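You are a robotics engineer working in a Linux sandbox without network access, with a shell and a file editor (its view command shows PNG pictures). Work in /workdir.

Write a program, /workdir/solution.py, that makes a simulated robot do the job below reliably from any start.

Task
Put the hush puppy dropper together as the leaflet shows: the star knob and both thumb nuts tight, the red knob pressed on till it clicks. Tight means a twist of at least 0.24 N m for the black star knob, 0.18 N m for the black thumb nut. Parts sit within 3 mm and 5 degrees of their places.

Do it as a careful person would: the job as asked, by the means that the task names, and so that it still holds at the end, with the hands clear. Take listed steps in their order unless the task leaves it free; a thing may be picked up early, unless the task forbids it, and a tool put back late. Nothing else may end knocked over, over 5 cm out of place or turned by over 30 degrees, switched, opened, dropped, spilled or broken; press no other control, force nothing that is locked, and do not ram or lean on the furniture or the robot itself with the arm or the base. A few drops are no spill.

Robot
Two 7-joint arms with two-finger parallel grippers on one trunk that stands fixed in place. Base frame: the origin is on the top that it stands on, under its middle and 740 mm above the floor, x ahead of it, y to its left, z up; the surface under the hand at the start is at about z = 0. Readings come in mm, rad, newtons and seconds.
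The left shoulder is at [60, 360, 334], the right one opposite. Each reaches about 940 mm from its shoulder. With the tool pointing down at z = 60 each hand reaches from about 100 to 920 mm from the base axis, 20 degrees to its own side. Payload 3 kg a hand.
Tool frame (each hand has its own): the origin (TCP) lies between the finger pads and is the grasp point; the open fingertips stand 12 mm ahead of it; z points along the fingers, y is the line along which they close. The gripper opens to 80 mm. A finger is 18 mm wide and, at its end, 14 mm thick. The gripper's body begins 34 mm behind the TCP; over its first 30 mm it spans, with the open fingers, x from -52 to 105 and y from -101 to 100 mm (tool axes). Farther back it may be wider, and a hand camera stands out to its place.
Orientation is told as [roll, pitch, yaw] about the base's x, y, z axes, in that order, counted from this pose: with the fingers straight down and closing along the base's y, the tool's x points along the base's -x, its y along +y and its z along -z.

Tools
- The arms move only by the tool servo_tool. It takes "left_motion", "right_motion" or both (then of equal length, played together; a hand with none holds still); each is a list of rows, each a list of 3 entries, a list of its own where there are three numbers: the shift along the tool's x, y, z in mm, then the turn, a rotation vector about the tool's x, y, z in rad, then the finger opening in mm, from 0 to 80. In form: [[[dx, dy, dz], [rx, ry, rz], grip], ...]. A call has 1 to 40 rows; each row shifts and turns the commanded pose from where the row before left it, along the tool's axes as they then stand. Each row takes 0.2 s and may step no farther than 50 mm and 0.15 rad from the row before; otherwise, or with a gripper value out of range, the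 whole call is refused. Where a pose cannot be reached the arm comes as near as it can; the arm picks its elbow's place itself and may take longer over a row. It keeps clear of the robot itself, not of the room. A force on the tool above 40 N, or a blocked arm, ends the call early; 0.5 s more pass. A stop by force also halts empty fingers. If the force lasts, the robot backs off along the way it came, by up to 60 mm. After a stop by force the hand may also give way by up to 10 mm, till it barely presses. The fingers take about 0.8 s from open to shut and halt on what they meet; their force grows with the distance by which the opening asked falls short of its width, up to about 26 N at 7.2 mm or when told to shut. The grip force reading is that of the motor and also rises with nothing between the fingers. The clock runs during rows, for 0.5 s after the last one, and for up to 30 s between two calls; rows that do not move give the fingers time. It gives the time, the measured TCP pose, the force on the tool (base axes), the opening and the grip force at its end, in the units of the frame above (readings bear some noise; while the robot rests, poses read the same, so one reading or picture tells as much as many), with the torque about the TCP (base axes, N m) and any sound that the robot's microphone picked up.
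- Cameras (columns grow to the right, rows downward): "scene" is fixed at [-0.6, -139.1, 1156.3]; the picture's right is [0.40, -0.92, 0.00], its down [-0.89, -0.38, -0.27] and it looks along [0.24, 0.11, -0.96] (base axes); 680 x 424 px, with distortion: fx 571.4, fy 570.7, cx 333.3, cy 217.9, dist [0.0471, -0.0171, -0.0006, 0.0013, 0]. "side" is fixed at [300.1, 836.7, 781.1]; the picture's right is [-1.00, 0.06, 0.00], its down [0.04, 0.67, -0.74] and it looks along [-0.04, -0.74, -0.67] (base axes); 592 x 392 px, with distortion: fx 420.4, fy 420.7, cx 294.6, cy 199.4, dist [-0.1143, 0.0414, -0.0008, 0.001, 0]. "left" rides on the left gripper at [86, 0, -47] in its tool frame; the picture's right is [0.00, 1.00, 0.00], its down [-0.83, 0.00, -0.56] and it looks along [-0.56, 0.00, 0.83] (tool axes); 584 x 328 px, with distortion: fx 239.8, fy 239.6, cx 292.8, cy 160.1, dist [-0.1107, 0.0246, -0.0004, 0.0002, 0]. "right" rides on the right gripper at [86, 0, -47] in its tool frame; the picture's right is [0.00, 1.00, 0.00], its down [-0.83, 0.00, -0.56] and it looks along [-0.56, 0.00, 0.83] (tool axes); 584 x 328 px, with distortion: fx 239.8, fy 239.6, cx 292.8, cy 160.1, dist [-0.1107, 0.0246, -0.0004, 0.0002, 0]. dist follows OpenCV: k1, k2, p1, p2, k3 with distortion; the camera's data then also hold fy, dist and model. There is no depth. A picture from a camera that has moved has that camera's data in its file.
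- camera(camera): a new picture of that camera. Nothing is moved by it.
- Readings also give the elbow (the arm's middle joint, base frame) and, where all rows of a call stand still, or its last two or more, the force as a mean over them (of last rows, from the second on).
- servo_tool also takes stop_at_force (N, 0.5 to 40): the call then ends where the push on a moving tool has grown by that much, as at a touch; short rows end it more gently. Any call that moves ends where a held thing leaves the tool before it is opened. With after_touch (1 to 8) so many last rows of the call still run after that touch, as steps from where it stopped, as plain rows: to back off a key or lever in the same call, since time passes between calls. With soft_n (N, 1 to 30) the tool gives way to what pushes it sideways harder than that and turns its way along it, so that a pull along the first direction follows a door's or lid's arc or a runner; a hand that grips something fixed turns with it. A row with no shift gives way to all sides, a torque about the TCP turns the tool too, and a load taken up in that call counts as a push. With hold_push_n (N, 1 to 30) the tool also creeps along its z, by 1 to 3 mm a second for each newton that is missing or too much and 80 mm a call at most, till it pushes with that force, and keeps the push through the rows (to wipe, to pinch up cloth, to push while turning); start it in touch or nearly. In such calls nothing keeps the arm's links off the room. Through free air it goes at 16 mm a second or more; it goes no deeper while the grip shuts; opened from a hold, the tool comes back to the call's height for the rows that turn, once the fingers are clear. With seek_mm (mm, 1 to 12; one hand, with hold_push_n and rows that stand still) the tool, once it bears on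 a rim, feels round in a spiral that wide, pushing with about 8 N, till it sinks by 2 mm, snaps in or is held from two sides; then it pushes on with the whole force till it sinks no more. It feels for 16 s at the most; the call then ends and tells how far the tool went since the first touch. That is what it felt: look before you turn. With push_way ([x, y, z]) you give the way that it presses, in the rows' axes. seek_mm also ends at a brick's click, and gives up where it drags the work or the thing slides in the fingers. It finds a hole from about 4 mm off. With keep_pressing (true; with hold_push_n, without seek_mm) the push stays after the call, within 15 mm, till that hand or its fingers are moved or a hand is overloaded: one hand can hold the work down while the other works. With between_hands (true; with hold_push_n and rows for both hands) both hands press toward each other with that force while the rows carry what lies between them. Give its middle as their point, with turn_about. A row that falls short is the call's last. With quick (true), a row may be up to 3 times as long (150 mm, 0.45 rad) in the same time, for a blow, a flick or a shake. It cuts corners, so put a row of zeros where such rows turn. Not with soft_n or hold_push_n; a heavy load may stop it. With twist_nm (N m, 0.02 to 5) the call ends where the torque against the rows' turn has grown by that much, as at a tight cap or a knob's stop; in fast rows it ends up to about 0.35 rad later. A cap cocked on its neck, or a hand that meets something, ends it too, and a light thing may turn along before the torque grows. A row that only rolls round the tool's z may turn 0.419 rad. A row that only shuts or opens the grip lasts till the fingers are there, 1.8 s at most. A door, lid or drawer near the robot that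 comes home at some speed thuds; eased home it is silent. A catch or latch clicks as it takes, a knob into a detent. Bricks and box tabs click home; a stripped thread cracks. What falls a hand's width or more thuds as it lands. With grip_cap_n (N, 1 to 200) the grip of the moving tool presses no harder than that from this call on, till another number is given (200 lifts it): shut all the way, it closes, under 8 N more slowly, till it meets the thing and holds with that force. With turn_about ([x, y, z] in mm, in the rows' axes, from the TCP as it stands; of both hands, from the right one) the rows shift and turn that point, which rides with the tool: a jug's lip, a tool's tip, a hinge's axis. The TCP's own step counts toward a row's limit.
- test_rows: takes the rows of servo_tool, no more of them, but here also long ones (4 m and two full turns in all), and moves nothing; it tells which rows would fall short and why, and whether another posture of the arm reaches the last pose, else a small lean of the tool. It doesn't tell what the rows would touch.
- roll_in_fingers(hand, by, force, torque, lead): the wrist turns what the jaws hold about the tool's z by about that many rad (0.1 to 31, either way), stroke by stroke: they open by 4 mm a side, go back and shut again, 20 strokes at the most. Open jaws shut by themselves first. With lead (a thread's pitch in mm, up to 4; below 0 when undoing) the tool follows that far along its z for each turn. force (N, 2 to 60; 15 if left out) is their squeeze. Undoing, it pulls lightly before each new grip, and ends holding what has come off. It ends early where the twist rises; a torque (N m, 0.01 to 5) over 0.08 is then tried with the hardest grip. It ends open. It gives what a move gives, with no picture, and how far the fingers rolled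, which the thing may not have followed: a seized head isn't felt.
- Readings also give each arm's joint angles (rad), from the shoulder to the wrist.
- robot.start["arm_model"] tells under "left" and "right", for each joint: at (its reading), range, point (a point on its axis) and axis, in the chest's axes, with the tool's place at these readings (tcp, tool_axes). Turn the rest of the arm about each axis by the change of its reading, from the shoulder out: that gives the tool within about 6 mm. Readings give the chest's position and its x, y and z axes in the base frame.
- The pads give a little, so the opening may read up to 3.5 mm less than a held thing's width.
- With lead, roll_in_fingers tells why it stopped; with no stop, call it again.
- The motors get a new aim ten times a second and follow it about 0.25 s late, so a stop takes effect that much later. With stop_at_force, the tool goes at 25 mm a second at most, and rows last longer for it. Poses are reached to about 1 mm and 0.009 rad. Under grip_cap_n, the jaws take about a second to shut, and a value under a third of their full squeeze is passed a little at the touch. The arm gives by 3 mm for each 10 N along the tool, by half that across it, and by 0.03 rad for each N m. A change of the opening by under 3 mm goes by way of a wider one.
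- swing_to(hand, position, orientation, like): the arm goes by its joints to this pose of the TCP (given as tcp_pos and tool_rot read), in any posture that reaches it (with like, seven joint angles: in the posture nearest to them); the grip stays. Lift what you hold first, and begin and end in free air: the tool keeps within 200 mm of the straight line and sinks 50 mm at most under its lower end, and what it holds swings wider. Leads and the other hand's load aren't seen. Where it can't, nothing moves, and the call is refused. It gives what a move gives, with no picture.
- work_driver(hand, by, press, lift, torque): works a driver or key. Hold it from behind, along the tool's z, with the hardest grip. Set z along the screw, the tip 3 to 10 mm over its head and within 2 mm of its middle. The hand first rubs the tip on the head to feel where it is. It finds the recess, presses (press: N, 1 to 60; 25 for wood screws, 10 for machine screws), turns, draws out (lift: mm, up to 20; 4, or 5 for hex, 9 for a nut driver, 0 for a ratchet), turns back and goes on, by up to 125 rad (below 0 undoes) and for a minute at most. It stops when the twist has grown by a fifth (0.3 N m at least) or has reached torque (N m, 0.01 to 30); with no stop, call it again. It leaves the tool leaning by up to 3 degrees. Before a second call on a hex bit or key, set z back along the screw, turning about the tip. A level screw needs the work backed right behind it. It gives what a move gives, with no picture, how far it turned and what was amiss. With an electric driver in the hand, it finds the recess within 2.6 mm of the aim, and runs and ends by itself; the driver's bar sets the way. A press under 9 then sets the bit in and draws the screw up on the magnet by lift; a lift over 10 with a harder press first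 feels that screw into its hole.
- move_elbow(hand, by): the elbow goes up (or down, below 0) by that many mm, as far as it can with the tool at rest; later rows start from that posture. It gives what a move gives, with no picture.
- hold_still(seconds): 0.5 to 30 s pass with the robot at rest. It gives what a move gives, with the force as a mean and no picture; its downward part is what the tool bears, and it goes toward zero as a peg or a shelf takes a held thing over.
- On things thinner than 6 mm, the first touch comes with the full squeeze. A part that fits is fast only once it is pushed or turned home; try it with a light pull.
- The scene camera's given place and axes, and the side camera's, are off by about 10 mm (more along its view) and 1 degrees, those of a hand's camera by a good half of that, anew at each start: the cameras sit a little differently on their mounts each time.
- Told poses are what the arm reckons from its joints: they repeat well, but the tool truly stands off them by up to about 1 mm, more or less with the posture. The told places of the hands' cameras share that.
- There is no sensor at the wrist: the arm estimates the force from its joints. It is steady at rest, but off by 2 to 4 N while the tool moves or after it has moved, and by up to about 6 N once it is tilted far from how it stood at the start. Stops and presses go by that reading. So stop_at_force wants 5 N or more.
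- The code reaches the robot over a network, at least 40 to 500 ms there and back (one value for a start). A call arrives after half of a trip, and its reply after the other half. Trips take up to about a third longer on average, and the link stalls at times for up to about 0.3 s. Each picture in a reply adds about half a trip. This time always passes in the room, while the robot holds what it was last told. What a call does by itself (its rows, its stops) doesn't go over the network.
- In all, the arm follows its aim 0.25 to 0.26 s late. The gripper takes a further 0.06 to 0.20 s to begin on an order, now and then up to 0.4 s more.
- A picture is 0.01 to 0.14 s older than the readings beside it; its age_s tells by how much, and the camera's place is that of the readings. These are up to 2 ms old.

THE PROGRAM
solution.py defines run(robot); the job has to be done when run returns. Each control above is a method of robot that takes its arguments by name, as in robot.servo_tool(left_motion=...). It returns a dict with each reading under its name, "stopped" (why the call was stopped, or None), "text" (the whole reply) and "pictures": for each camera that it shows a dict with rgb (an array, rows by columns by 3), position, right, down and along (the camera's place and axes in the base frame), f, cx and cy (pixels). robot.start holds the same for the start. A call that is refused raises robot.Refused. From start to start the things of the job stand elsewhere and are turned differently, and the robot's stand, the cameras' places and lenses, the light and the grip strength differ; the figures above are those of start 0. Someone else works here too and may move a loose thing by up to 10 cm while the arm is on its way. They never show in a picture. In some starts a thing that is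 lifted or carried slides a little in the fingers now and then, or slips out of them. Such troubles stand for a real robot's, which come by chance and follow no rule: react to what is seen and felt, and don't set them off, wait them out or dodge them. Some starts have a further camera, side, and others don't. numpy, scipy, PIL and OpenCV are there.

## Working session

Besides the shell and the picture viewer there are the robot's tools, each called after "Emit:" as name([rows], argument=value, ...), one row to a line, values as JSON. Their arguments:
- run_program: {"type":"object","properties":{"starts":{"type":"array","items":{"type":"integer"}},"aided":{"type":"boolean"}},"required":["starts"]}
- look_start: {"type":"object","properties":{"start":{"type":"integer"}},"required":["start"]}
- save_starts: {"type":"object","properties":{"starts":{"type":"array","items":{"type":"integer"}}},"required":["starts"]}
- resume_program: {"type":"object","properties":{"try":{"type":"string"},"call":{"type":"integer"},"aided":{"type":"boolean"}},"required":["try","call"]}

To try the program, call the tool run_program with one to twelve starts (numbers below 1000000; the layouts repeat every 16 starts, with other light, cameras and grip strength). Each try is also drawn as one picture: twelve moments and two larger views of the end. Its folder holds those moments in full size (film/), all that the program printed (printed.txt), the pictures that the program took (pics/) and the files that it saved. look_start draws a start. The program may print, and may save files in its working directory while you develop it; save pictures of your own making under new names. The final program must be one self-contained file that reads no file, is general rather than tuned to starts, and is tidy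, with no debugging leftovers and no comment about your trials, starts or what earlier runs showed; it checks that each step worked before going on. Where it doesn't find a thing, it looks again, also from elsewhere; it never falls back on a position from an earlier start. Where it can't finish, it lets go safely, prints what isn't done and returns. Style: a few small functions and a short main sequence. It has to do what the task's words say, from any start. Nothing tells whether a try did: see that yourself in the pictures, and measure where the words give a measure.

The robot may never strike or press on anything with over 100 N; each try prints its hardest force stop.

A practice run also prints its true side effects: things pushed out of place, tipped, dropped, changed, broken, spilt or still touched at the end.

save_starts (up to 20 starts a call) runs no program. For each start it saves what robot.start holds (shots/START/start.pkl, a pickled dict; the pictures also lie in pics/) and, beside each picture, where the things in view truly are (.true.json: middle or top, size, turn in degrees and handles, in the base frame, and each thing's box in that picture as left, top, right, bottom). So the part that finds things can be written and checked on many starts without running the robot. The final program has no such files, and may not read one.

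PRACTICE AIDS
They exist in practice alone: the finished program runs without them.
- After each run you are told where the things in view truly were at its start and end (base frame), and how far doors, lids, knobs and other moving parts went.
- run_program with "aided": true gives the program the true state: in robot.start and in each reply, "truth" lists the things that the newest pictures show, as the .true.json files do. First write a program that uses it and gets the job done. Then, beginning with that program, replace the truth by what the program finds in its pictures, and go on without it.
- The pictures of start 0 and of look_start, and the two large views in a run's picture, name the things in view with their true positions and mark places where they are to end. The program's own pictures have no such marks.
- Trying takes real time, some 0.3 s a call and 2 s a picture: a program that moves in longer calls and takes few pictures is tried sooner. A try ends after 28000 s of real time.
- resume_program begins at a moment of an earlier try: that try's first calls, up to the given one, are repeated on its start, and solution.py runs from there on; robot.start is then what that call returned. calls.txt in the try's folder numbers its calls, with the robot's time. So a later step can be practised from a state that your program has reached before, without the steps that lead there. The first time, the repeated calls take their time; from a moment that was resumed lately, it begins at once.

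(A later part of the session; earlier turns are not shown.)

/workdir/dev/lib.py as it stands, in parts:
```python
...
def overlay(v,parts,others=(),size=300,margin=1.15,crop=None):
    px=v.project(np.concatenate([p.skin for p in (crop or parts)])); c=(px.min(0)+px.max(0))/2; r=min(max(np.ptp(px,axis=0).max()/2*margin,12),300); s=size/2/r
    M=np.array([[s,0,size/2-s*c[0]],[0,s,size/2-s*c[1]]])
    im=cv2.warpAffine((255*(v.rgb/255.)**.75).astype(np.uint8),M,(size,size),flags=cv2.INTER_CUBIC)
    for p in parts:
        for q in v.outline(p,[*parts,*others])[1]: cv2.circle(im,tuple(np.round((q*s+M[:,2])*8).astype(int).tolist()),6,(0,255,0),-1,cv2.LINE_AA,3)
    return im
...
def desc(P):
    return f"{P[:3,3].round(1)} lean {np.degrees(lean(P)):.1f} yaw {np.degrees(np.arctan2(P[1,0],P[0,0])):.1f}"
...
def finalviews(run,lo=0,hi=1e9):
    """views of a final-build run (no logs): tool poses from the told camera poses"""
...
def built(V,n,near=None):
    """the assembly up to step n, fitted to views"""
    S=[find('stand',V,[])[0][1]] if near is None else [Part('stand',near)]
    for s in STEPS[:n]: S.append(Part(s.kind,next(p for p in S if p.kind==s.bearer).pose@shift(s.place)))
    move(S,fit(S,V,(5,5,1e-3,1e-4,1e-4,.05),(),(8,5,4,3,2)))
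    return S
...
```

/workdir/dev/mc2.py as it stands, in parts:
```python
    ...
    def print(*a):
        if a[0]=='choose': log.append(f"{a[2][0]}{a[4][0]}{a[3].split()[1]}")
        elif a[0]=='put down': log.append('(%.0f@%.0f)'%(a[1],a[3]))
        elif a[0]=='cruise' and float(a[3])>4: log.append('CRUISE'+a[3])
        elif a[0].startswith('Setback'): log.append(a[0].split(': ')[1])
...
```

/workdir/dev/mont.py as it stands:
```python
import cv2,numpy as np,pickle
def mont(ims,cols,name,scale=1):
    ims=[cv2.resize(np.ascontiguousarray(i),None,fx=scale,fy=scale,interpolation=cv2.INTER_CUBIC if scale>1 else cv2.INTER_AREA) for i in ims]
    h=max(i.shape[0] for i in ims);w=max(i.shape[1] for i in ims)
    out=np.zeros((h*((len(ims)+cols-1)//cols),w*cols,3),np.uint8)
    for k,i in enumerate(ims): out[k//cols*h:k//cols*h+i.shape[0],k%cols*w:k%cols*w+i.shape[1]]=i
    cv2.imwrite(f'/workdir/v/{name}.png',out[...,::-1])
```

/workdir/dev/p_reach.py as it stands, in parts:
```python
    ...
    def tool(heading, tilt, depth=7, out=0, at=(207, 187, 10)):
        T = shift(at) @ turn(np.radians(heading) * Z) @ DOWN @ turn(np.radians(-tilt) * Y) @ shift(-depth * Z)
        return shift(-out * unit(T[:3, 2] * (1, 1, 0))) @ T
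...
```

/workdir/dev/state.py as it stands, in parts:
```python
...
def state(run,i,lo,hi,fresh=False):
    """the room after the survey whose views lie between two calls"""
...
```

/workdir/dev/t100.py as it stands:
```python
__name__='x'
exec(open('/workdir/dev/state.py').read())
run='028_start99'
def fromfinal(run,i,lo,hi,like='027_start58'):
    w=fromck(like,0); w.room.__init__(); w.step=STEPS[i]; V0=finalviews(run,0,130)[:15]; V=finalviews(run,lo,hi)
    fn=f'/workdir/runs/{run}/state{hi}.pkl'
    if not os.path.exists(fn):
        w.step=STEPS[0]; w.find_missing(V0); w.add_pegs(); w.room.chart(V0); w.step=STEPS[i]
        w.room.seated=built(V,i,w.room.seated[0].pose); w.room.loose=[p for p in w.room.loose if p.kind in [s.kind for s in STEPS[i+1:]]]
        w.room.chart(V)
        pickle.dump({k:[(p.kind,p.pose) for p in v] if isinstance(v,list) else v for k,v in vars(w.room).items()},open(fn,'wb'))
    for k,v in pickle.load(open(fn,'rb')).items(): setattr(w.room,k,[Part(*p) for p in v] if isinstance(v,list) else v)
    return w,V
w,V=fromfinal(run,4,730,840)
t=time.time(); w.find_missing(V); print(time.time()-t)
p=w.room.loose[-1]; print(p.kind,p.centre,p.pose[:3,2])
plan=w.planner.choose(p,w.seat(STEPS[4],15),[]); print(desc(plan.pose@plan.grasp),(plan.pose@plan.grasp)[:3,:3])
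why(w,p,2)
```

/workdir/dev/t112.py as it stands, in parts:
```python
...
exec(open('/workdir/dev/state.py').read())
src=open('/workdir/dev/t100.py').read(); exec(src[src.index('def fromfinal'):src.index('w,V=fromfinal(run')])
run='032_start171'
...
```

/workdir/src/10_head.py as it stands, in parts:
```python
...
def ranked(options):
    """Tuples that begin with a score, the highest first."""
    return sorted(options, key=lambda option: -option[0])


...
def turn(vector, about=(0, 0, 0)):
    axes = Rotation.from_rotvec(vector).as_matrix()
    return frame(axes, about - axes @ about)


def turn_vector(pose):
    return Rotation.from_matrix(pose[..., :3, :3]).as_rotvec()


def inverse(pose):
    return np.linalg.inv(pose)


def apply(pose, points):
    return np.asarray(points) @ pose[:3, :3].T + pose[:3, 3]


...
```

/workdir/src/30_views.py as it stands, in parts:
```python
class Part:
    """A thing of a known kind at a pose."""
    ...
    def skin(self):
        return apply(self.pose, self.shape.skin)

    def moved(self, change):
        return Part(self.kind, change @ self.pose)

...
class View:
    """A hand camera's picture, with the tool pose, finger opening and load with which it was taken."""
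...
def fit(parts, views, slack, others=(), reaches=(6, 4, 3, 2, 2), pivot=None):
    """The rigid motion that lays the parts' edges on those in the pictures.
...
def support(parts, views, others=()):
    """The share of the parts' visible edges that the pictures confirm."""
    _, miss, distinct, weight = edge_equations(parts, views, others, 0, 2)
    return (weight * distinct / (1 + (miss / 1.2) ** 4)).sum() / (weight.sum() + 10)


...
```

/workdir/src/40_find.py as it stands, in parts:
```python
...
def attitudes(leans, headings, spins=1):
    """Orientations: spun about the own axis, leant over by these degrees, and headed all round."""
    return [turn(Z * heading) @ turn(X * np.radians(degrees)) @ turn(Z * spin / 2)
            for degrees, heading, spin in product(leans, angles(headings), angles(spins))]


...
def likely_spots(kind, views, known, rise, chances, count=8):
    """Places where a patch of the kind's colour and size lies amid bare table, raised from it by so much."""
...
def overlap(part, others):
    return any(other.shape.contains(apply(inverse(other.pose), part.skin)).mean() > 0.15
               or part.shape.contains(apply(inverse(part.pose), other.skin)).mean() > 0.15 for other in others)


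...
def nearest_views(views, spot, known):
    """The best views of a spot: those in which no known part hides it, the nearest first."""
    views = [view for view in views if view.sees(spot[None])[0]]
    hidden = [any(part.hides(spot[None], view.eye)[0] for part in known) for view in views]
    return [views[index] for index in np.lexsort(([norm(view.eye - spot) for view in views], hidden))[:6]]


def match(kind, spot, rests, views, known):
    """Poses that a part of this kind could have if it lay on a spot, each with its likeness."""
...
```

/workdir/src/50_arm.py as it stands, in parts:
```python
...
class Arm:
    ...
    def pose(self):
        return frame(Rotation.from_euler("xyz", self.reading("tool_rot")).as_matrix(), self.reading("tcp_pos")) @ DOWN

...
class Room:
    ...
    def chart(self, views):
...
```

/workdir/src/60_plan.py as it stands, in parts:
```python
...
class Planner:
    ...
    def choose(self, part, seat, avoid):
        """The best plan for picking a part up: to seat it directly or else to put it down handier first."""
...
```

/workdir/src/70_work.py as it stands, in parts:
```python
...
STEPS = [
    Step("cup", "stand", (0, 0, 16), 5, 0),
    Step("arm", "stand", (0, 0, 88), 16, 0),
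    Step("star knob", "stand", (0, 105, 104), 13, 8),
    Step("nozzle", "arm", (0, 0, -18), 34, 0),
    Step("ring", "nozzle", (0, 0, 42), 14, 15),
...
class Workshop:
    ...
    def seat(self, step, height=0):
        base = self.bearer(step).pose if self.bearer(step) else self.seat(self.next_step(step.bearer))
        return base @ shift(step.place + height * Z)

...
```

View /workdir/v/a.png

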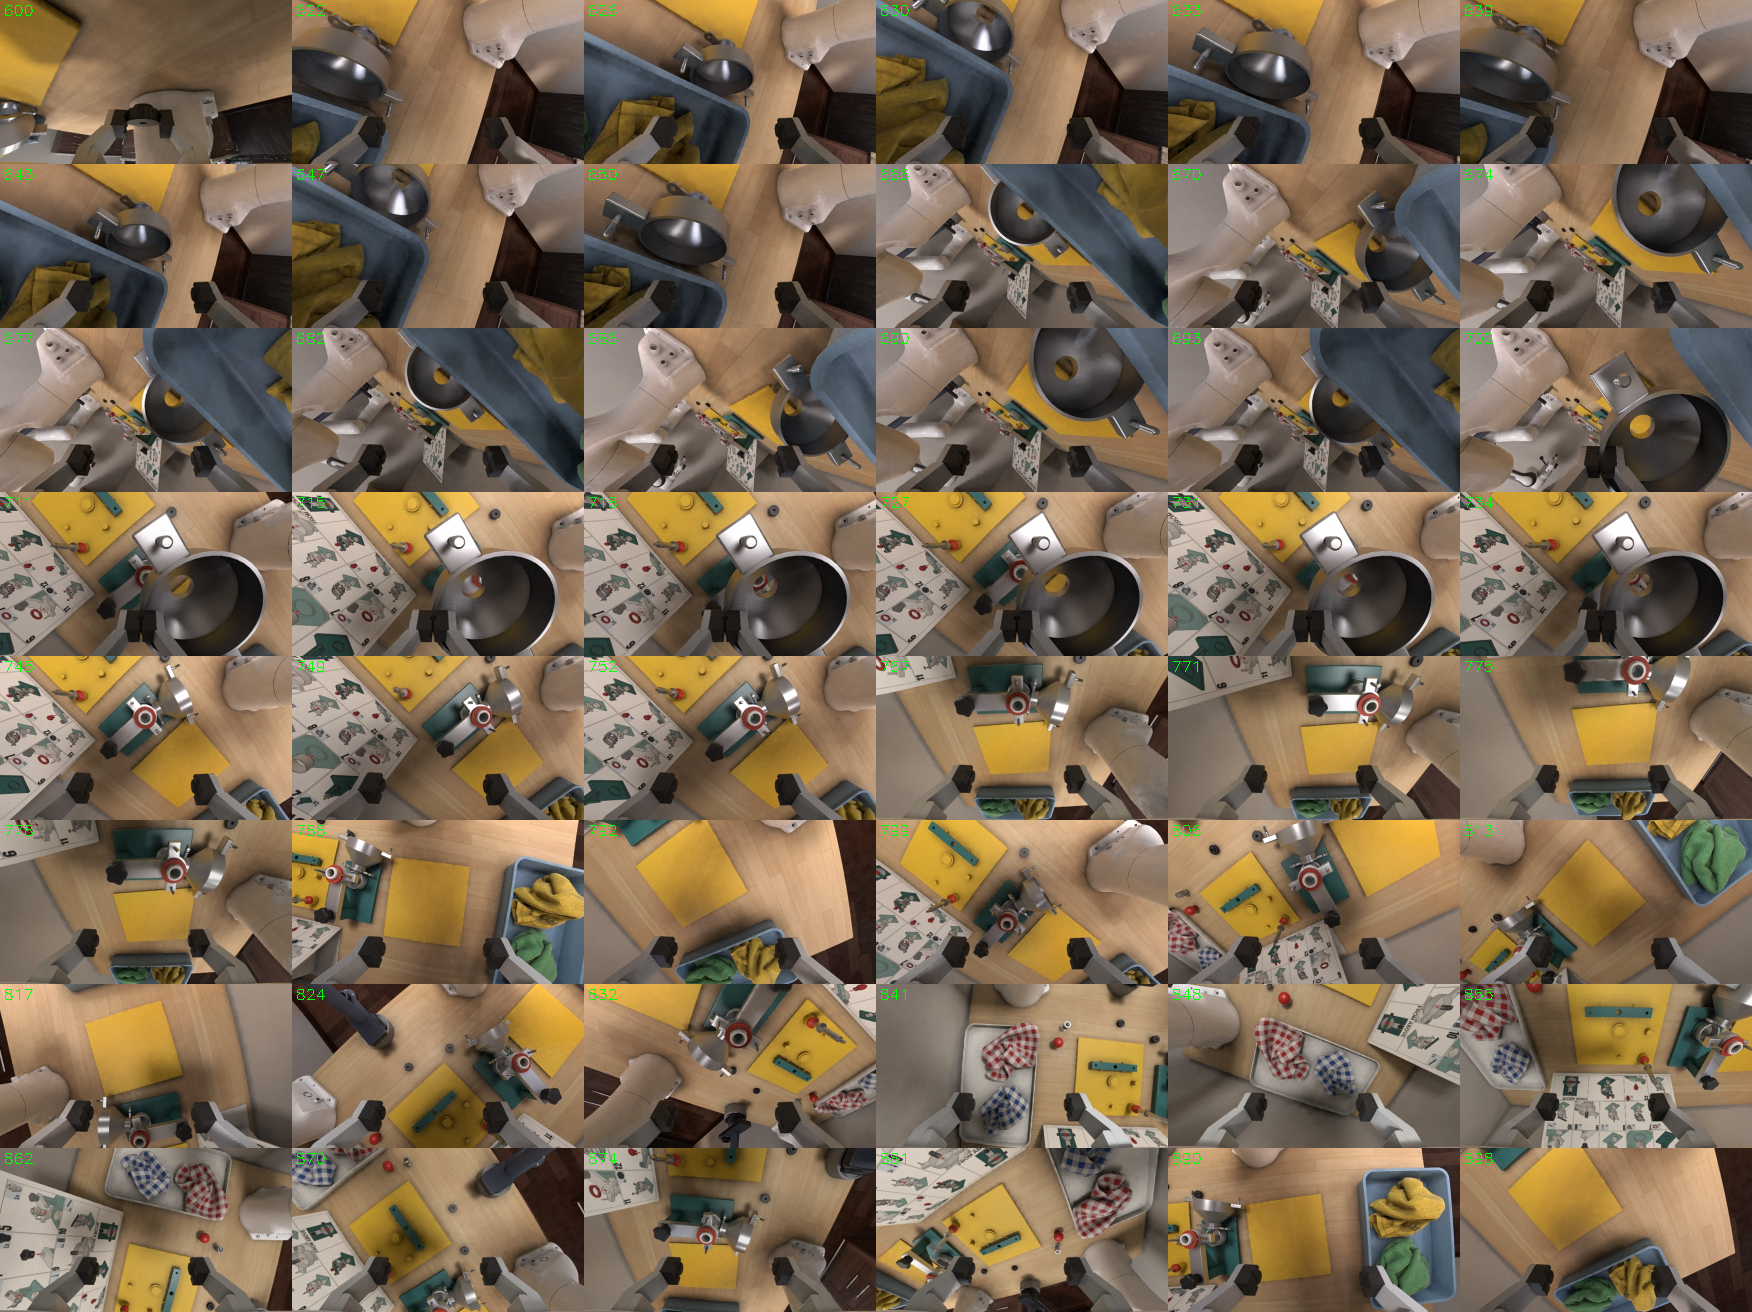

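View /workdir/runs/038_start190/film.png

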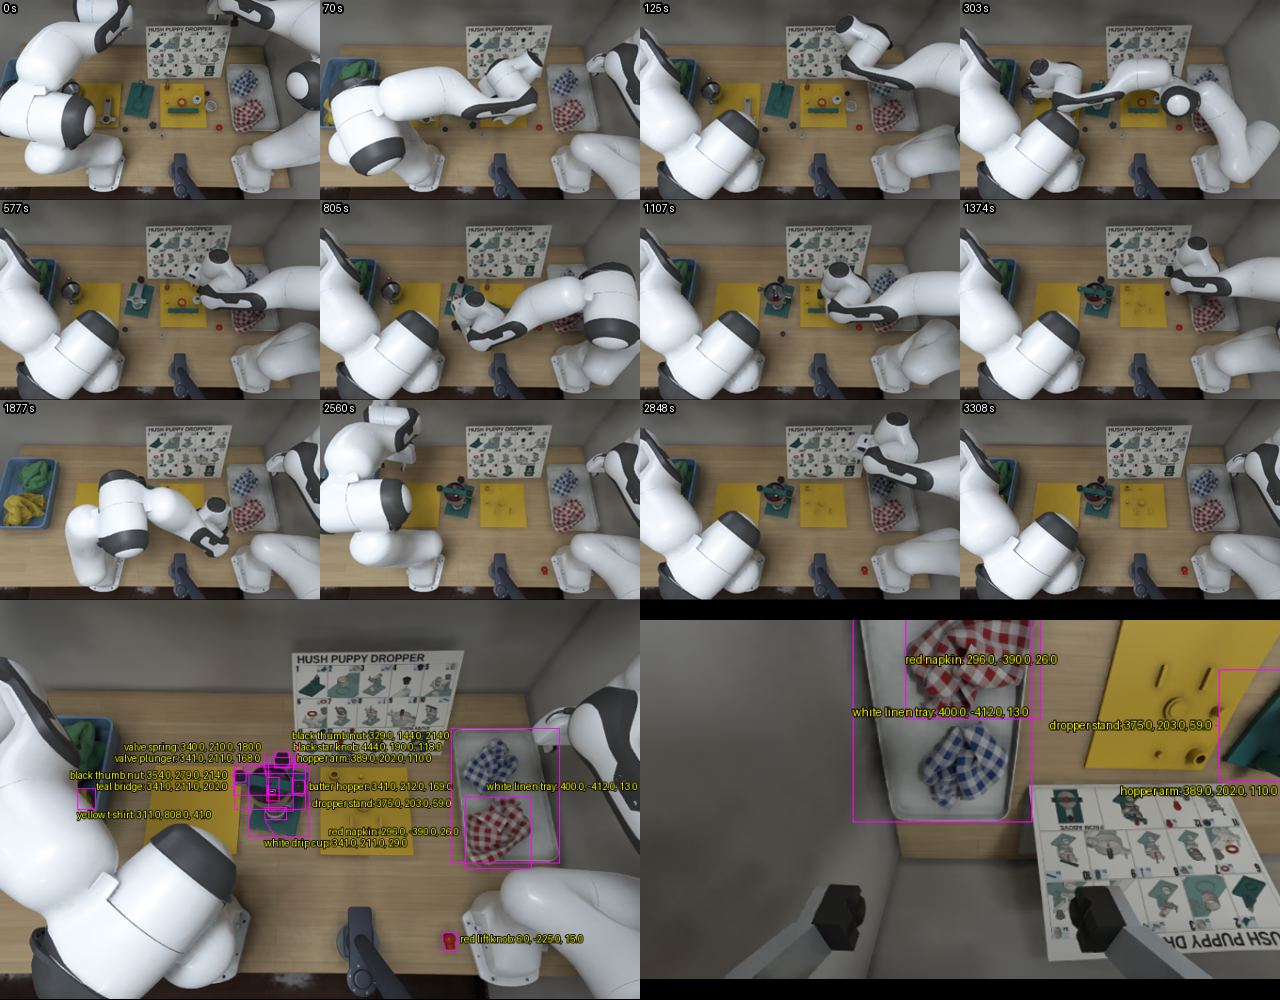

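```bash
cd /workdir && for n in 015 016 017 018 019 020 021 022 023 024 025 026 027 029 030 037; do echo $n starts=$(ls -d runs/${n}_* | wc -l) $(cat runs/${n}_*/log.txt 2>/dev/null | grep "END wall" | awk '{gsub(/\[/,"",$1); printf "%s:%dmin ", $1, $5/60}'); done
```

```text
015 starts=6 119:4min 323:12min 317:14min 280:11min 306:12min 327:12min
016 starts=2 703:5min 703:6min
017 starts=8 348:17min 764:47min 361:17min 104:4min 104:3min 795:31min 742:52min 653:26min
018 starts=1 22:1min
019 starts=1 15:0min
020 starts=10 592:19min 466:16min 1139:41min 626:23min 1229:47min 1211:47min 547:17min 1118:41min 937:29min 1299:55min
021 starts=10 1341:54min 1450:63min 676:20min 1434:52min 1342:47min 1570:74min 957:32min 859:25min 1422:55min 1480:64min
022 starts=1
023 starts=10 1884:67min 1298:39min 1529:46min 1163:37min 1164:38min 1852:61min 1203:39min 1268:41min 1129:37min 1191:37min
024 starts=1 743:11min
025 starts=10 1224:41min 1258:47min 1317:43min 1221:42min 1347:43min 1213:40min 1328:46min 1030:31min 1286:50min 1268:39min
026 starts=10 1388:57min 1186:55min 1371:55min 1607:62min 1763:67min 1414:63min 1977:77min 1780:79min 1160:43min 1676:69min
027 starts=10 1303:62min 1224:55min 1230:58min 1175:53min 1951:86min 1163:55min 1425:67min 1403:63min 1238:54min 1368:59min
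029 starts=0
030 starts=1 208:5min
037 starts=1 342:10min
ls: cannot access 'runs/029_*': No such file or directory
```

```bash
cd /workdir && export OMP_NUM_THREADS=1 OPENBLAS_NUM_THREADS=1 && cat > dev/t115.py <<'E'
exec(open('/workdir/dev/lib.py').read())
run='038_start185'
V=finalviews(run,785,885); S=built(V,5); t=time.time()
spots=likely_spots('hopper',V,S,0,1); print(spots[:4])
for name,rests in (('62',attitudes([62],36)),('85',attitudes([85],36))):
    for s,p in ranked(match('hopper',spots[0],rests,V,S))[:2]: print(name,round(s,2),desc(p.pose),apply(p.pose,(0,0,51.5)))
print(time.time()-t)
E
timeout 70 python3 dev/t115.py
```

```text
pads [0.82 1.13 1.32] 1404
pads [ 0.08  0.37 -0.25] 2186
[[  65.   10.    0.]
 [ 265.  230.    0.]
 [ 715. -375.    0.]
 [ 120.  420.    0.]]
62 0.18 [-2.9 45.2 14.8] lean 55.7 yaw 16.4 [10.57  4.78 43.8 ]
62 0.18 [-3.8 43.3 19.5] lean 59.9 yaw 10.2 [ 4.89 -0.41 45.36]
85 0.22 [23.3 47.2 54.1] lean 90.0 yaw 8.6 [30.97 -3.75 54.13]
85 0.2 [ 1.6 48.1 64.3] lean 90.0 yaw -0.2 [ 1.45 -3.41 64.27]
1.3357443809509277
```

```bash
cd /workdir && export OMP_NUM_THREADS=1 OPENBLAS_NUM_THREADS=1 && cat > dev/t115.py <<'E'
__name__='x'
exec(open('/workdir/dev/state.py').read())
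src=open('/workdir/dev/t100.py').read(); exec(src[src.index('def fromfinal'):src.index('w,V=fromfinal(run')])
run='038_start185'
w,V=fromfinal(run,5,785,885); S=w.room.seated
spot=np.array((265,230,0.)); ims=[]; allm=[]
for name,rests in (('62',attitudes([62],36)),('85',attitudes([85],36)),('105',attitudes([105],36))):
  for K in (S,[]):
    for s,p in ranked(match('hopper',spot,rests,V,K))[:2]:
        print(name,len(K),round(s,2),desc(p.pose),apply(p.pose,(0,0,51.5)),'low %.1f'%p.skin[:,2].min(),overlap(p,S)); allm.append((s,p))
s,p=ranked(allm)[0]
mont([overlay(v,[p],S) for v in nearest_views(V,p.centre,S)[:4]],4,'a')
w.room.loose.append(p); w.room.chart(V); t=time.time()
plan=w.planner.choose(p,w.seat(STEPS[5]),[]); T=plan.pose@plan.grasp; print(plan.cost,T[:3,3],T[:3,2],time.time()-t)
E
timeout 150 python3 dev/t115.py | grep -v ^found
```

```text
62 6 0.14 [264.7 189.5  20.2] lean 61.6 yaw 140.3 [295.19 222.94  44.71] low -1.2 False
62 6 0.13 [309.8 243.9  30. ] lean 59.9 yaw -8.8 [303.24 199.87  55.78] low 9.9 False
62 0 0.15 [265.9 189.   20.2] lean 60.9 yaw 140.3 [295.73 222.75  45.19] low -0.3 False
62 0 0.15 [309.9 244.1  32.9] lean 62.1 yaw -9.7 [301.97 199.29  57.  ] low 11.3 False
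85 6 0.57 [323.5 220.2  49.2] lean 86.4 yaw -102.1 [273.38 231.59  52.39] low 0.9 False
85 6 0.57 [323.4 220.3  49. ] lean 86.3 yaw -102.0 [273.3  231.64  52.35] low 0.8 False
85 0 0.53 [323.4 220.4  49. ] lean 86.3 yaw -102.0 [273.28 231.67  52.36] low 0.9 False
85 0 0.53 [323.5 220.3  49.2] lean 86.4 yaw -102.0 [273.36 231.63  52.41] low 0.9 False
105 6 0.5 [324.4 220.2  50.9] lean 90.0 yaw -102.2 [274.07 231.12  50.92] low -1.1 False
105 6 0.26 [333.  217.9  65.9] lean 97.7 yaw -110.5 [285.03 235.32  59.03] low 4.5 False
105 0 0.47 [324.4 220.2  50.8] lean 90.0 yaw -102.2 [274.05 231.05  50.84] low -1.2 False
105 0 0.23 [333.3 215.9  63.1] lean 90.0 yaw -111.3 [285.34 234.63  63.14] low 11.4 False
choose hopper left total inf STAGED fitter right 0.0 tilt 30 world 92 [ 0. 50. 68.]
inf [262.46 243.85 102.92] [ 0.74 -0.67  0.04] 1.796280860900879
```

View /workdir/v/a.png

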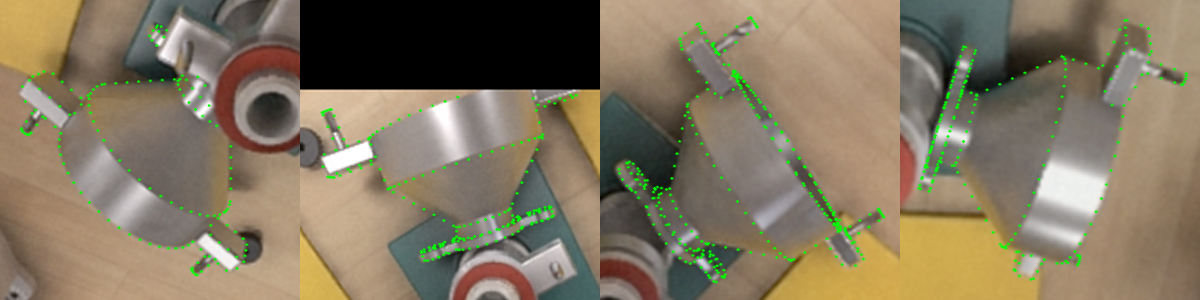

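```bash
cd /workdir && export OMP_NUM_THREADS=1 OPENBLAS_NUM_THREADS=1 && for d in runs/02[0-7]_start{1,9,17,25,41,49,57,65}; do [ -f $d/log.txt ] && echo "== $d" && sed -n '/===== 5 hopper/,/===== 6/p' $d/log.txt | grep -E "choose hopper|put down|Setback|felt|===== 6" | cut -c1-90 | uniq; done | head -70; cat > dev/t116.py <<'E'
__name__='x'
exec(open('/workdir/dev/state.py').read())
src=open('/workdir/dev/t100.py').read(); exec(src[src.index('def fromfinal'):src.index('w,V=fromfinal(run')])
run='038_start185'
w,V=fromfinal(run,5,785,885); D={v.call:v for v in finalviews(run,700,740)}; ims=[]
for c in (718,734):
    v=D[c]; u=View(v.picture,v.tool,3,inverse(v.tool)@v.pose); p=Part('hopper',w.seat(STEPS[5],55))
    opts=[]
    for r in product((0,.12,-.12),repeat=2):
        g=p.moved(v.tool@turn((0,r[0],r[1]))@inverse(v.tool)); q=g.moved(fit([g],[u],(3,3,3,.2,.2,.2),(),(12,8,5,3,2),pivot=v.tool[:3,3])); opts.append((support([q],[u]),q))
    s,q=ranked(opts)[0]
    print(c,'believed %.2f best %.2f'%(support([p],[u]),s),'foot off',q.pose[:3,3]-p.pose[:3,3],'turn in tool axes',np.degrees(turn_vector(inverse(v.tool)@q.pose@inverse(p.pose)@v.tool)),'tcp in part',(inverse(p.pose)@v.tool)[:3,3],(inverse(q.pose)@v.tool)[:3,3],v.tool[:3,2])
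    ims+=[overlay(u,[p],size=400),overlay(u,[q],size=400)]
mont(ims,4,'a')
E
timeout 100 python3 dev/t116.py
```

```text
== runs/020_start1
== runs/020_start9
[707 1052] choose hopper left total 14.4 direct fitter right 0.0 tilt 15 world 51 [32. 39.
[729 1099] choose hopper left total 14.2 direct fitter right 0.0 tilt 15 world 50 [32. 39.
[745 1116] Setback with the hopper: the fingers met something on their way to the hopper
[747 1119] choose hopper left total 14.5 direct fitter right 0.0 tilt 30 world 46 [-41.  2
[764 1142] choose hopper left total 14.2 direct fitter right 0.0 tilt 30 world 45 [-41.  2
[780 1159] Setback with the hopper: the fingers met something on their way to the hopper
[782 1162] choose hopper left total 15.4 direct fitter right 0.0 tilt 15 world 50 [32. 39.
[803 1191] Setback with the hopper: the fingers met something on their way to the hopper
[805 1194] choose hopper left total 16.8 direct fitter right 0.0 tilt 0 world 62 [ 0. 50. 
[822 1220] choose hopper left total 16.7 direct fitter right 0.0 tilt 0 world 62 [ 0. 50. 
[861 1270] felt [ 0.15  0.25 -0.09] [-1.3 -0.2 -1.7]
[874 1280] ===== 6 plunger
== runs/021_start17
[645 1121] choose hopper left total 14.1 direct fitter right 0.0 tilt 30 world 39 [-41.  2
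[667 1169] choose hopper left total 14.3 direct fitter right 0.0 tilt 30 world 36 [-41.  2
[707 1228] felt [ 0.1  -0.2  -1.04] [ 1.2  1.9 -2.1]
[720 1241] ===== 6 plunger
== runs/021_start25
[567 863] put down 3.536356393881113 [135. 130.   0.] 0.0
[579 888] choose hopper left total 13.4 direct fitter right 0.0 tilt 22 world 43 [41. 29. 
[601 942] choose hopper left total 13.7 direct fitter right 0.0 tilt 22 world 41 [40. 31. 
[641 992] felt [-0.22 -0.92 -0.21] [-2.1  1.4 -2.2]
[654 1003] ===== 6 plunger
== runs/023_start41
[551 770] put down 3.7483516593994186 [135. 130.   0.] 0.0
[563 794] choose hopper left total 13.7 direct fitter right 0.0 tilt 22 world 43 [40. 31. 
[589 850] choose hopper left total 13.8 direct fitter right 0.0 tilt 22 world 42 [40. 31. 
[632 903] felt [-0.47 -0.48  0.15] [ 1.3  0.  -4.1]
[645 914] ===== 6 plunger
== runs/025_start49
[516 700] choose hopper left total 14.8 direct fitter right 0.0 tilt 30 world 37 [-41.  29
[542 751] choose hopper left total 14.6 direct fitter right 0.0 tilt 30 world 36 [-41.  29
[585 803] felt [ 0.46 -0.05  0.05] [-3.1 -2.  -3.2]
[598 813] ===== 6 plunger
== runs/026_start57
[681 979] put down 3.665145292637365 [180.  75.   0.] 0.0
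[693 1006] choose hopper left total 12.9 direct fitter right 0.0 tilt 22 world 42 [41. 29.
[719 1070] choose hopper left total 13.3 direct fitter right 0.0 tilt 22 world 42 [41. 29.
[762 1123] felt [ 0.04 -0.49  7.69] [-1.6  0.  -3. ]
[763 1141] felt [-1.46 -0.89 -0.41] [ 3.1 -4.8  8.7]
[776 1154] ===== 6 plunger
== runs/026_start65
[516 800] choose hopper left total 14.7 direct fitter right 0.0 tilt 22 world 43 [-40.  31
[542 856] choose hopper left total 14.7 direct fitter right 0.0 tilt 30 world 36 [-41.  29
[586 918] felt [ 0.08 -0.55  1.89] [ 0.  -0.7  0.2]
[599 931] ===== 6 plunger
== runs/027_start65
[556 844] choose hopper left total 14.7 direct fitter right 0.0 tilt 22 world 43 [-40.  31
[582 890] choose hopper left total 14.6 direct fitter right 0.0 tilt 30 world 36 [-41.  29
[626 957] felt [-0.12 -0.24 -0.2 ] [-0.8  2.8 -1.2]
[639 971] ===== 6 plunger
718 believed 0.10 best 0.66 foot off [-1.04 -5.11 -1.71] turn in tool axes [-0.88  6.32  5.25] tcp in part [26.54 44.23 85.28] [26.34 42.88 86.8 ] [-0.28 -0.32 -0.9 ]
734 believed 0.23 best 0.50 foot off [-2.32 -2.97  3.09] turn in tool axes [-1.12  3.73  1.01] tcp in part [31.66 41.26 89.38] [31.31 39.56 87.28] [-0.27 -0.24 -0.93]
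```

View /workdir/v/a.png

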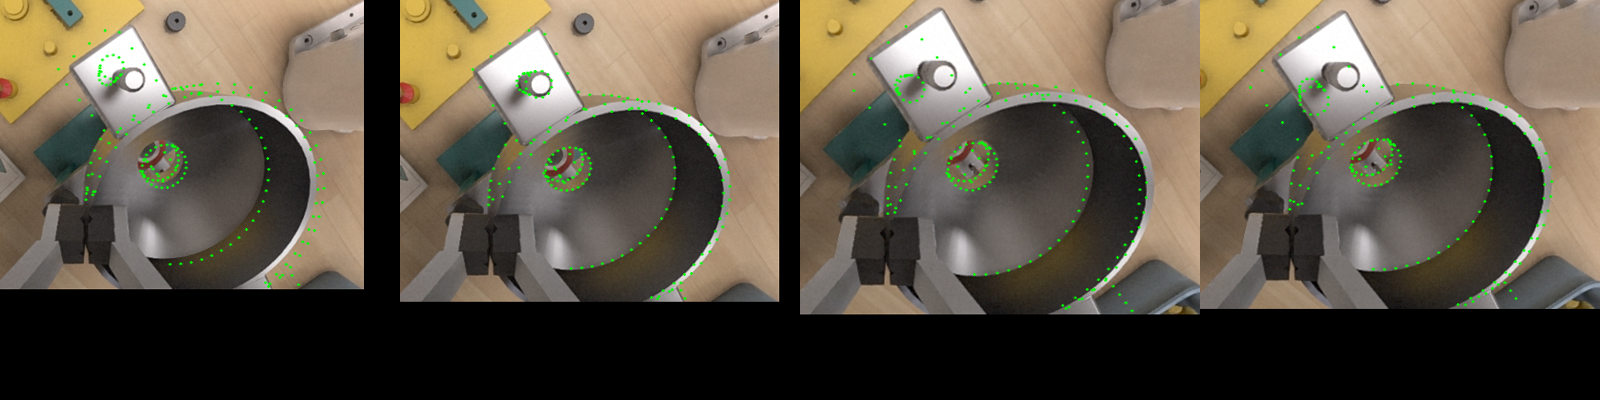

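```bash
cd /workdir && cmp solution.py runs/038_start176/solution.py && echo "identical to the version run in the last batch" && python3 -c "import solution; print(callable(solution.run))"
```

```text
identical to the version run in the last batch
True
```

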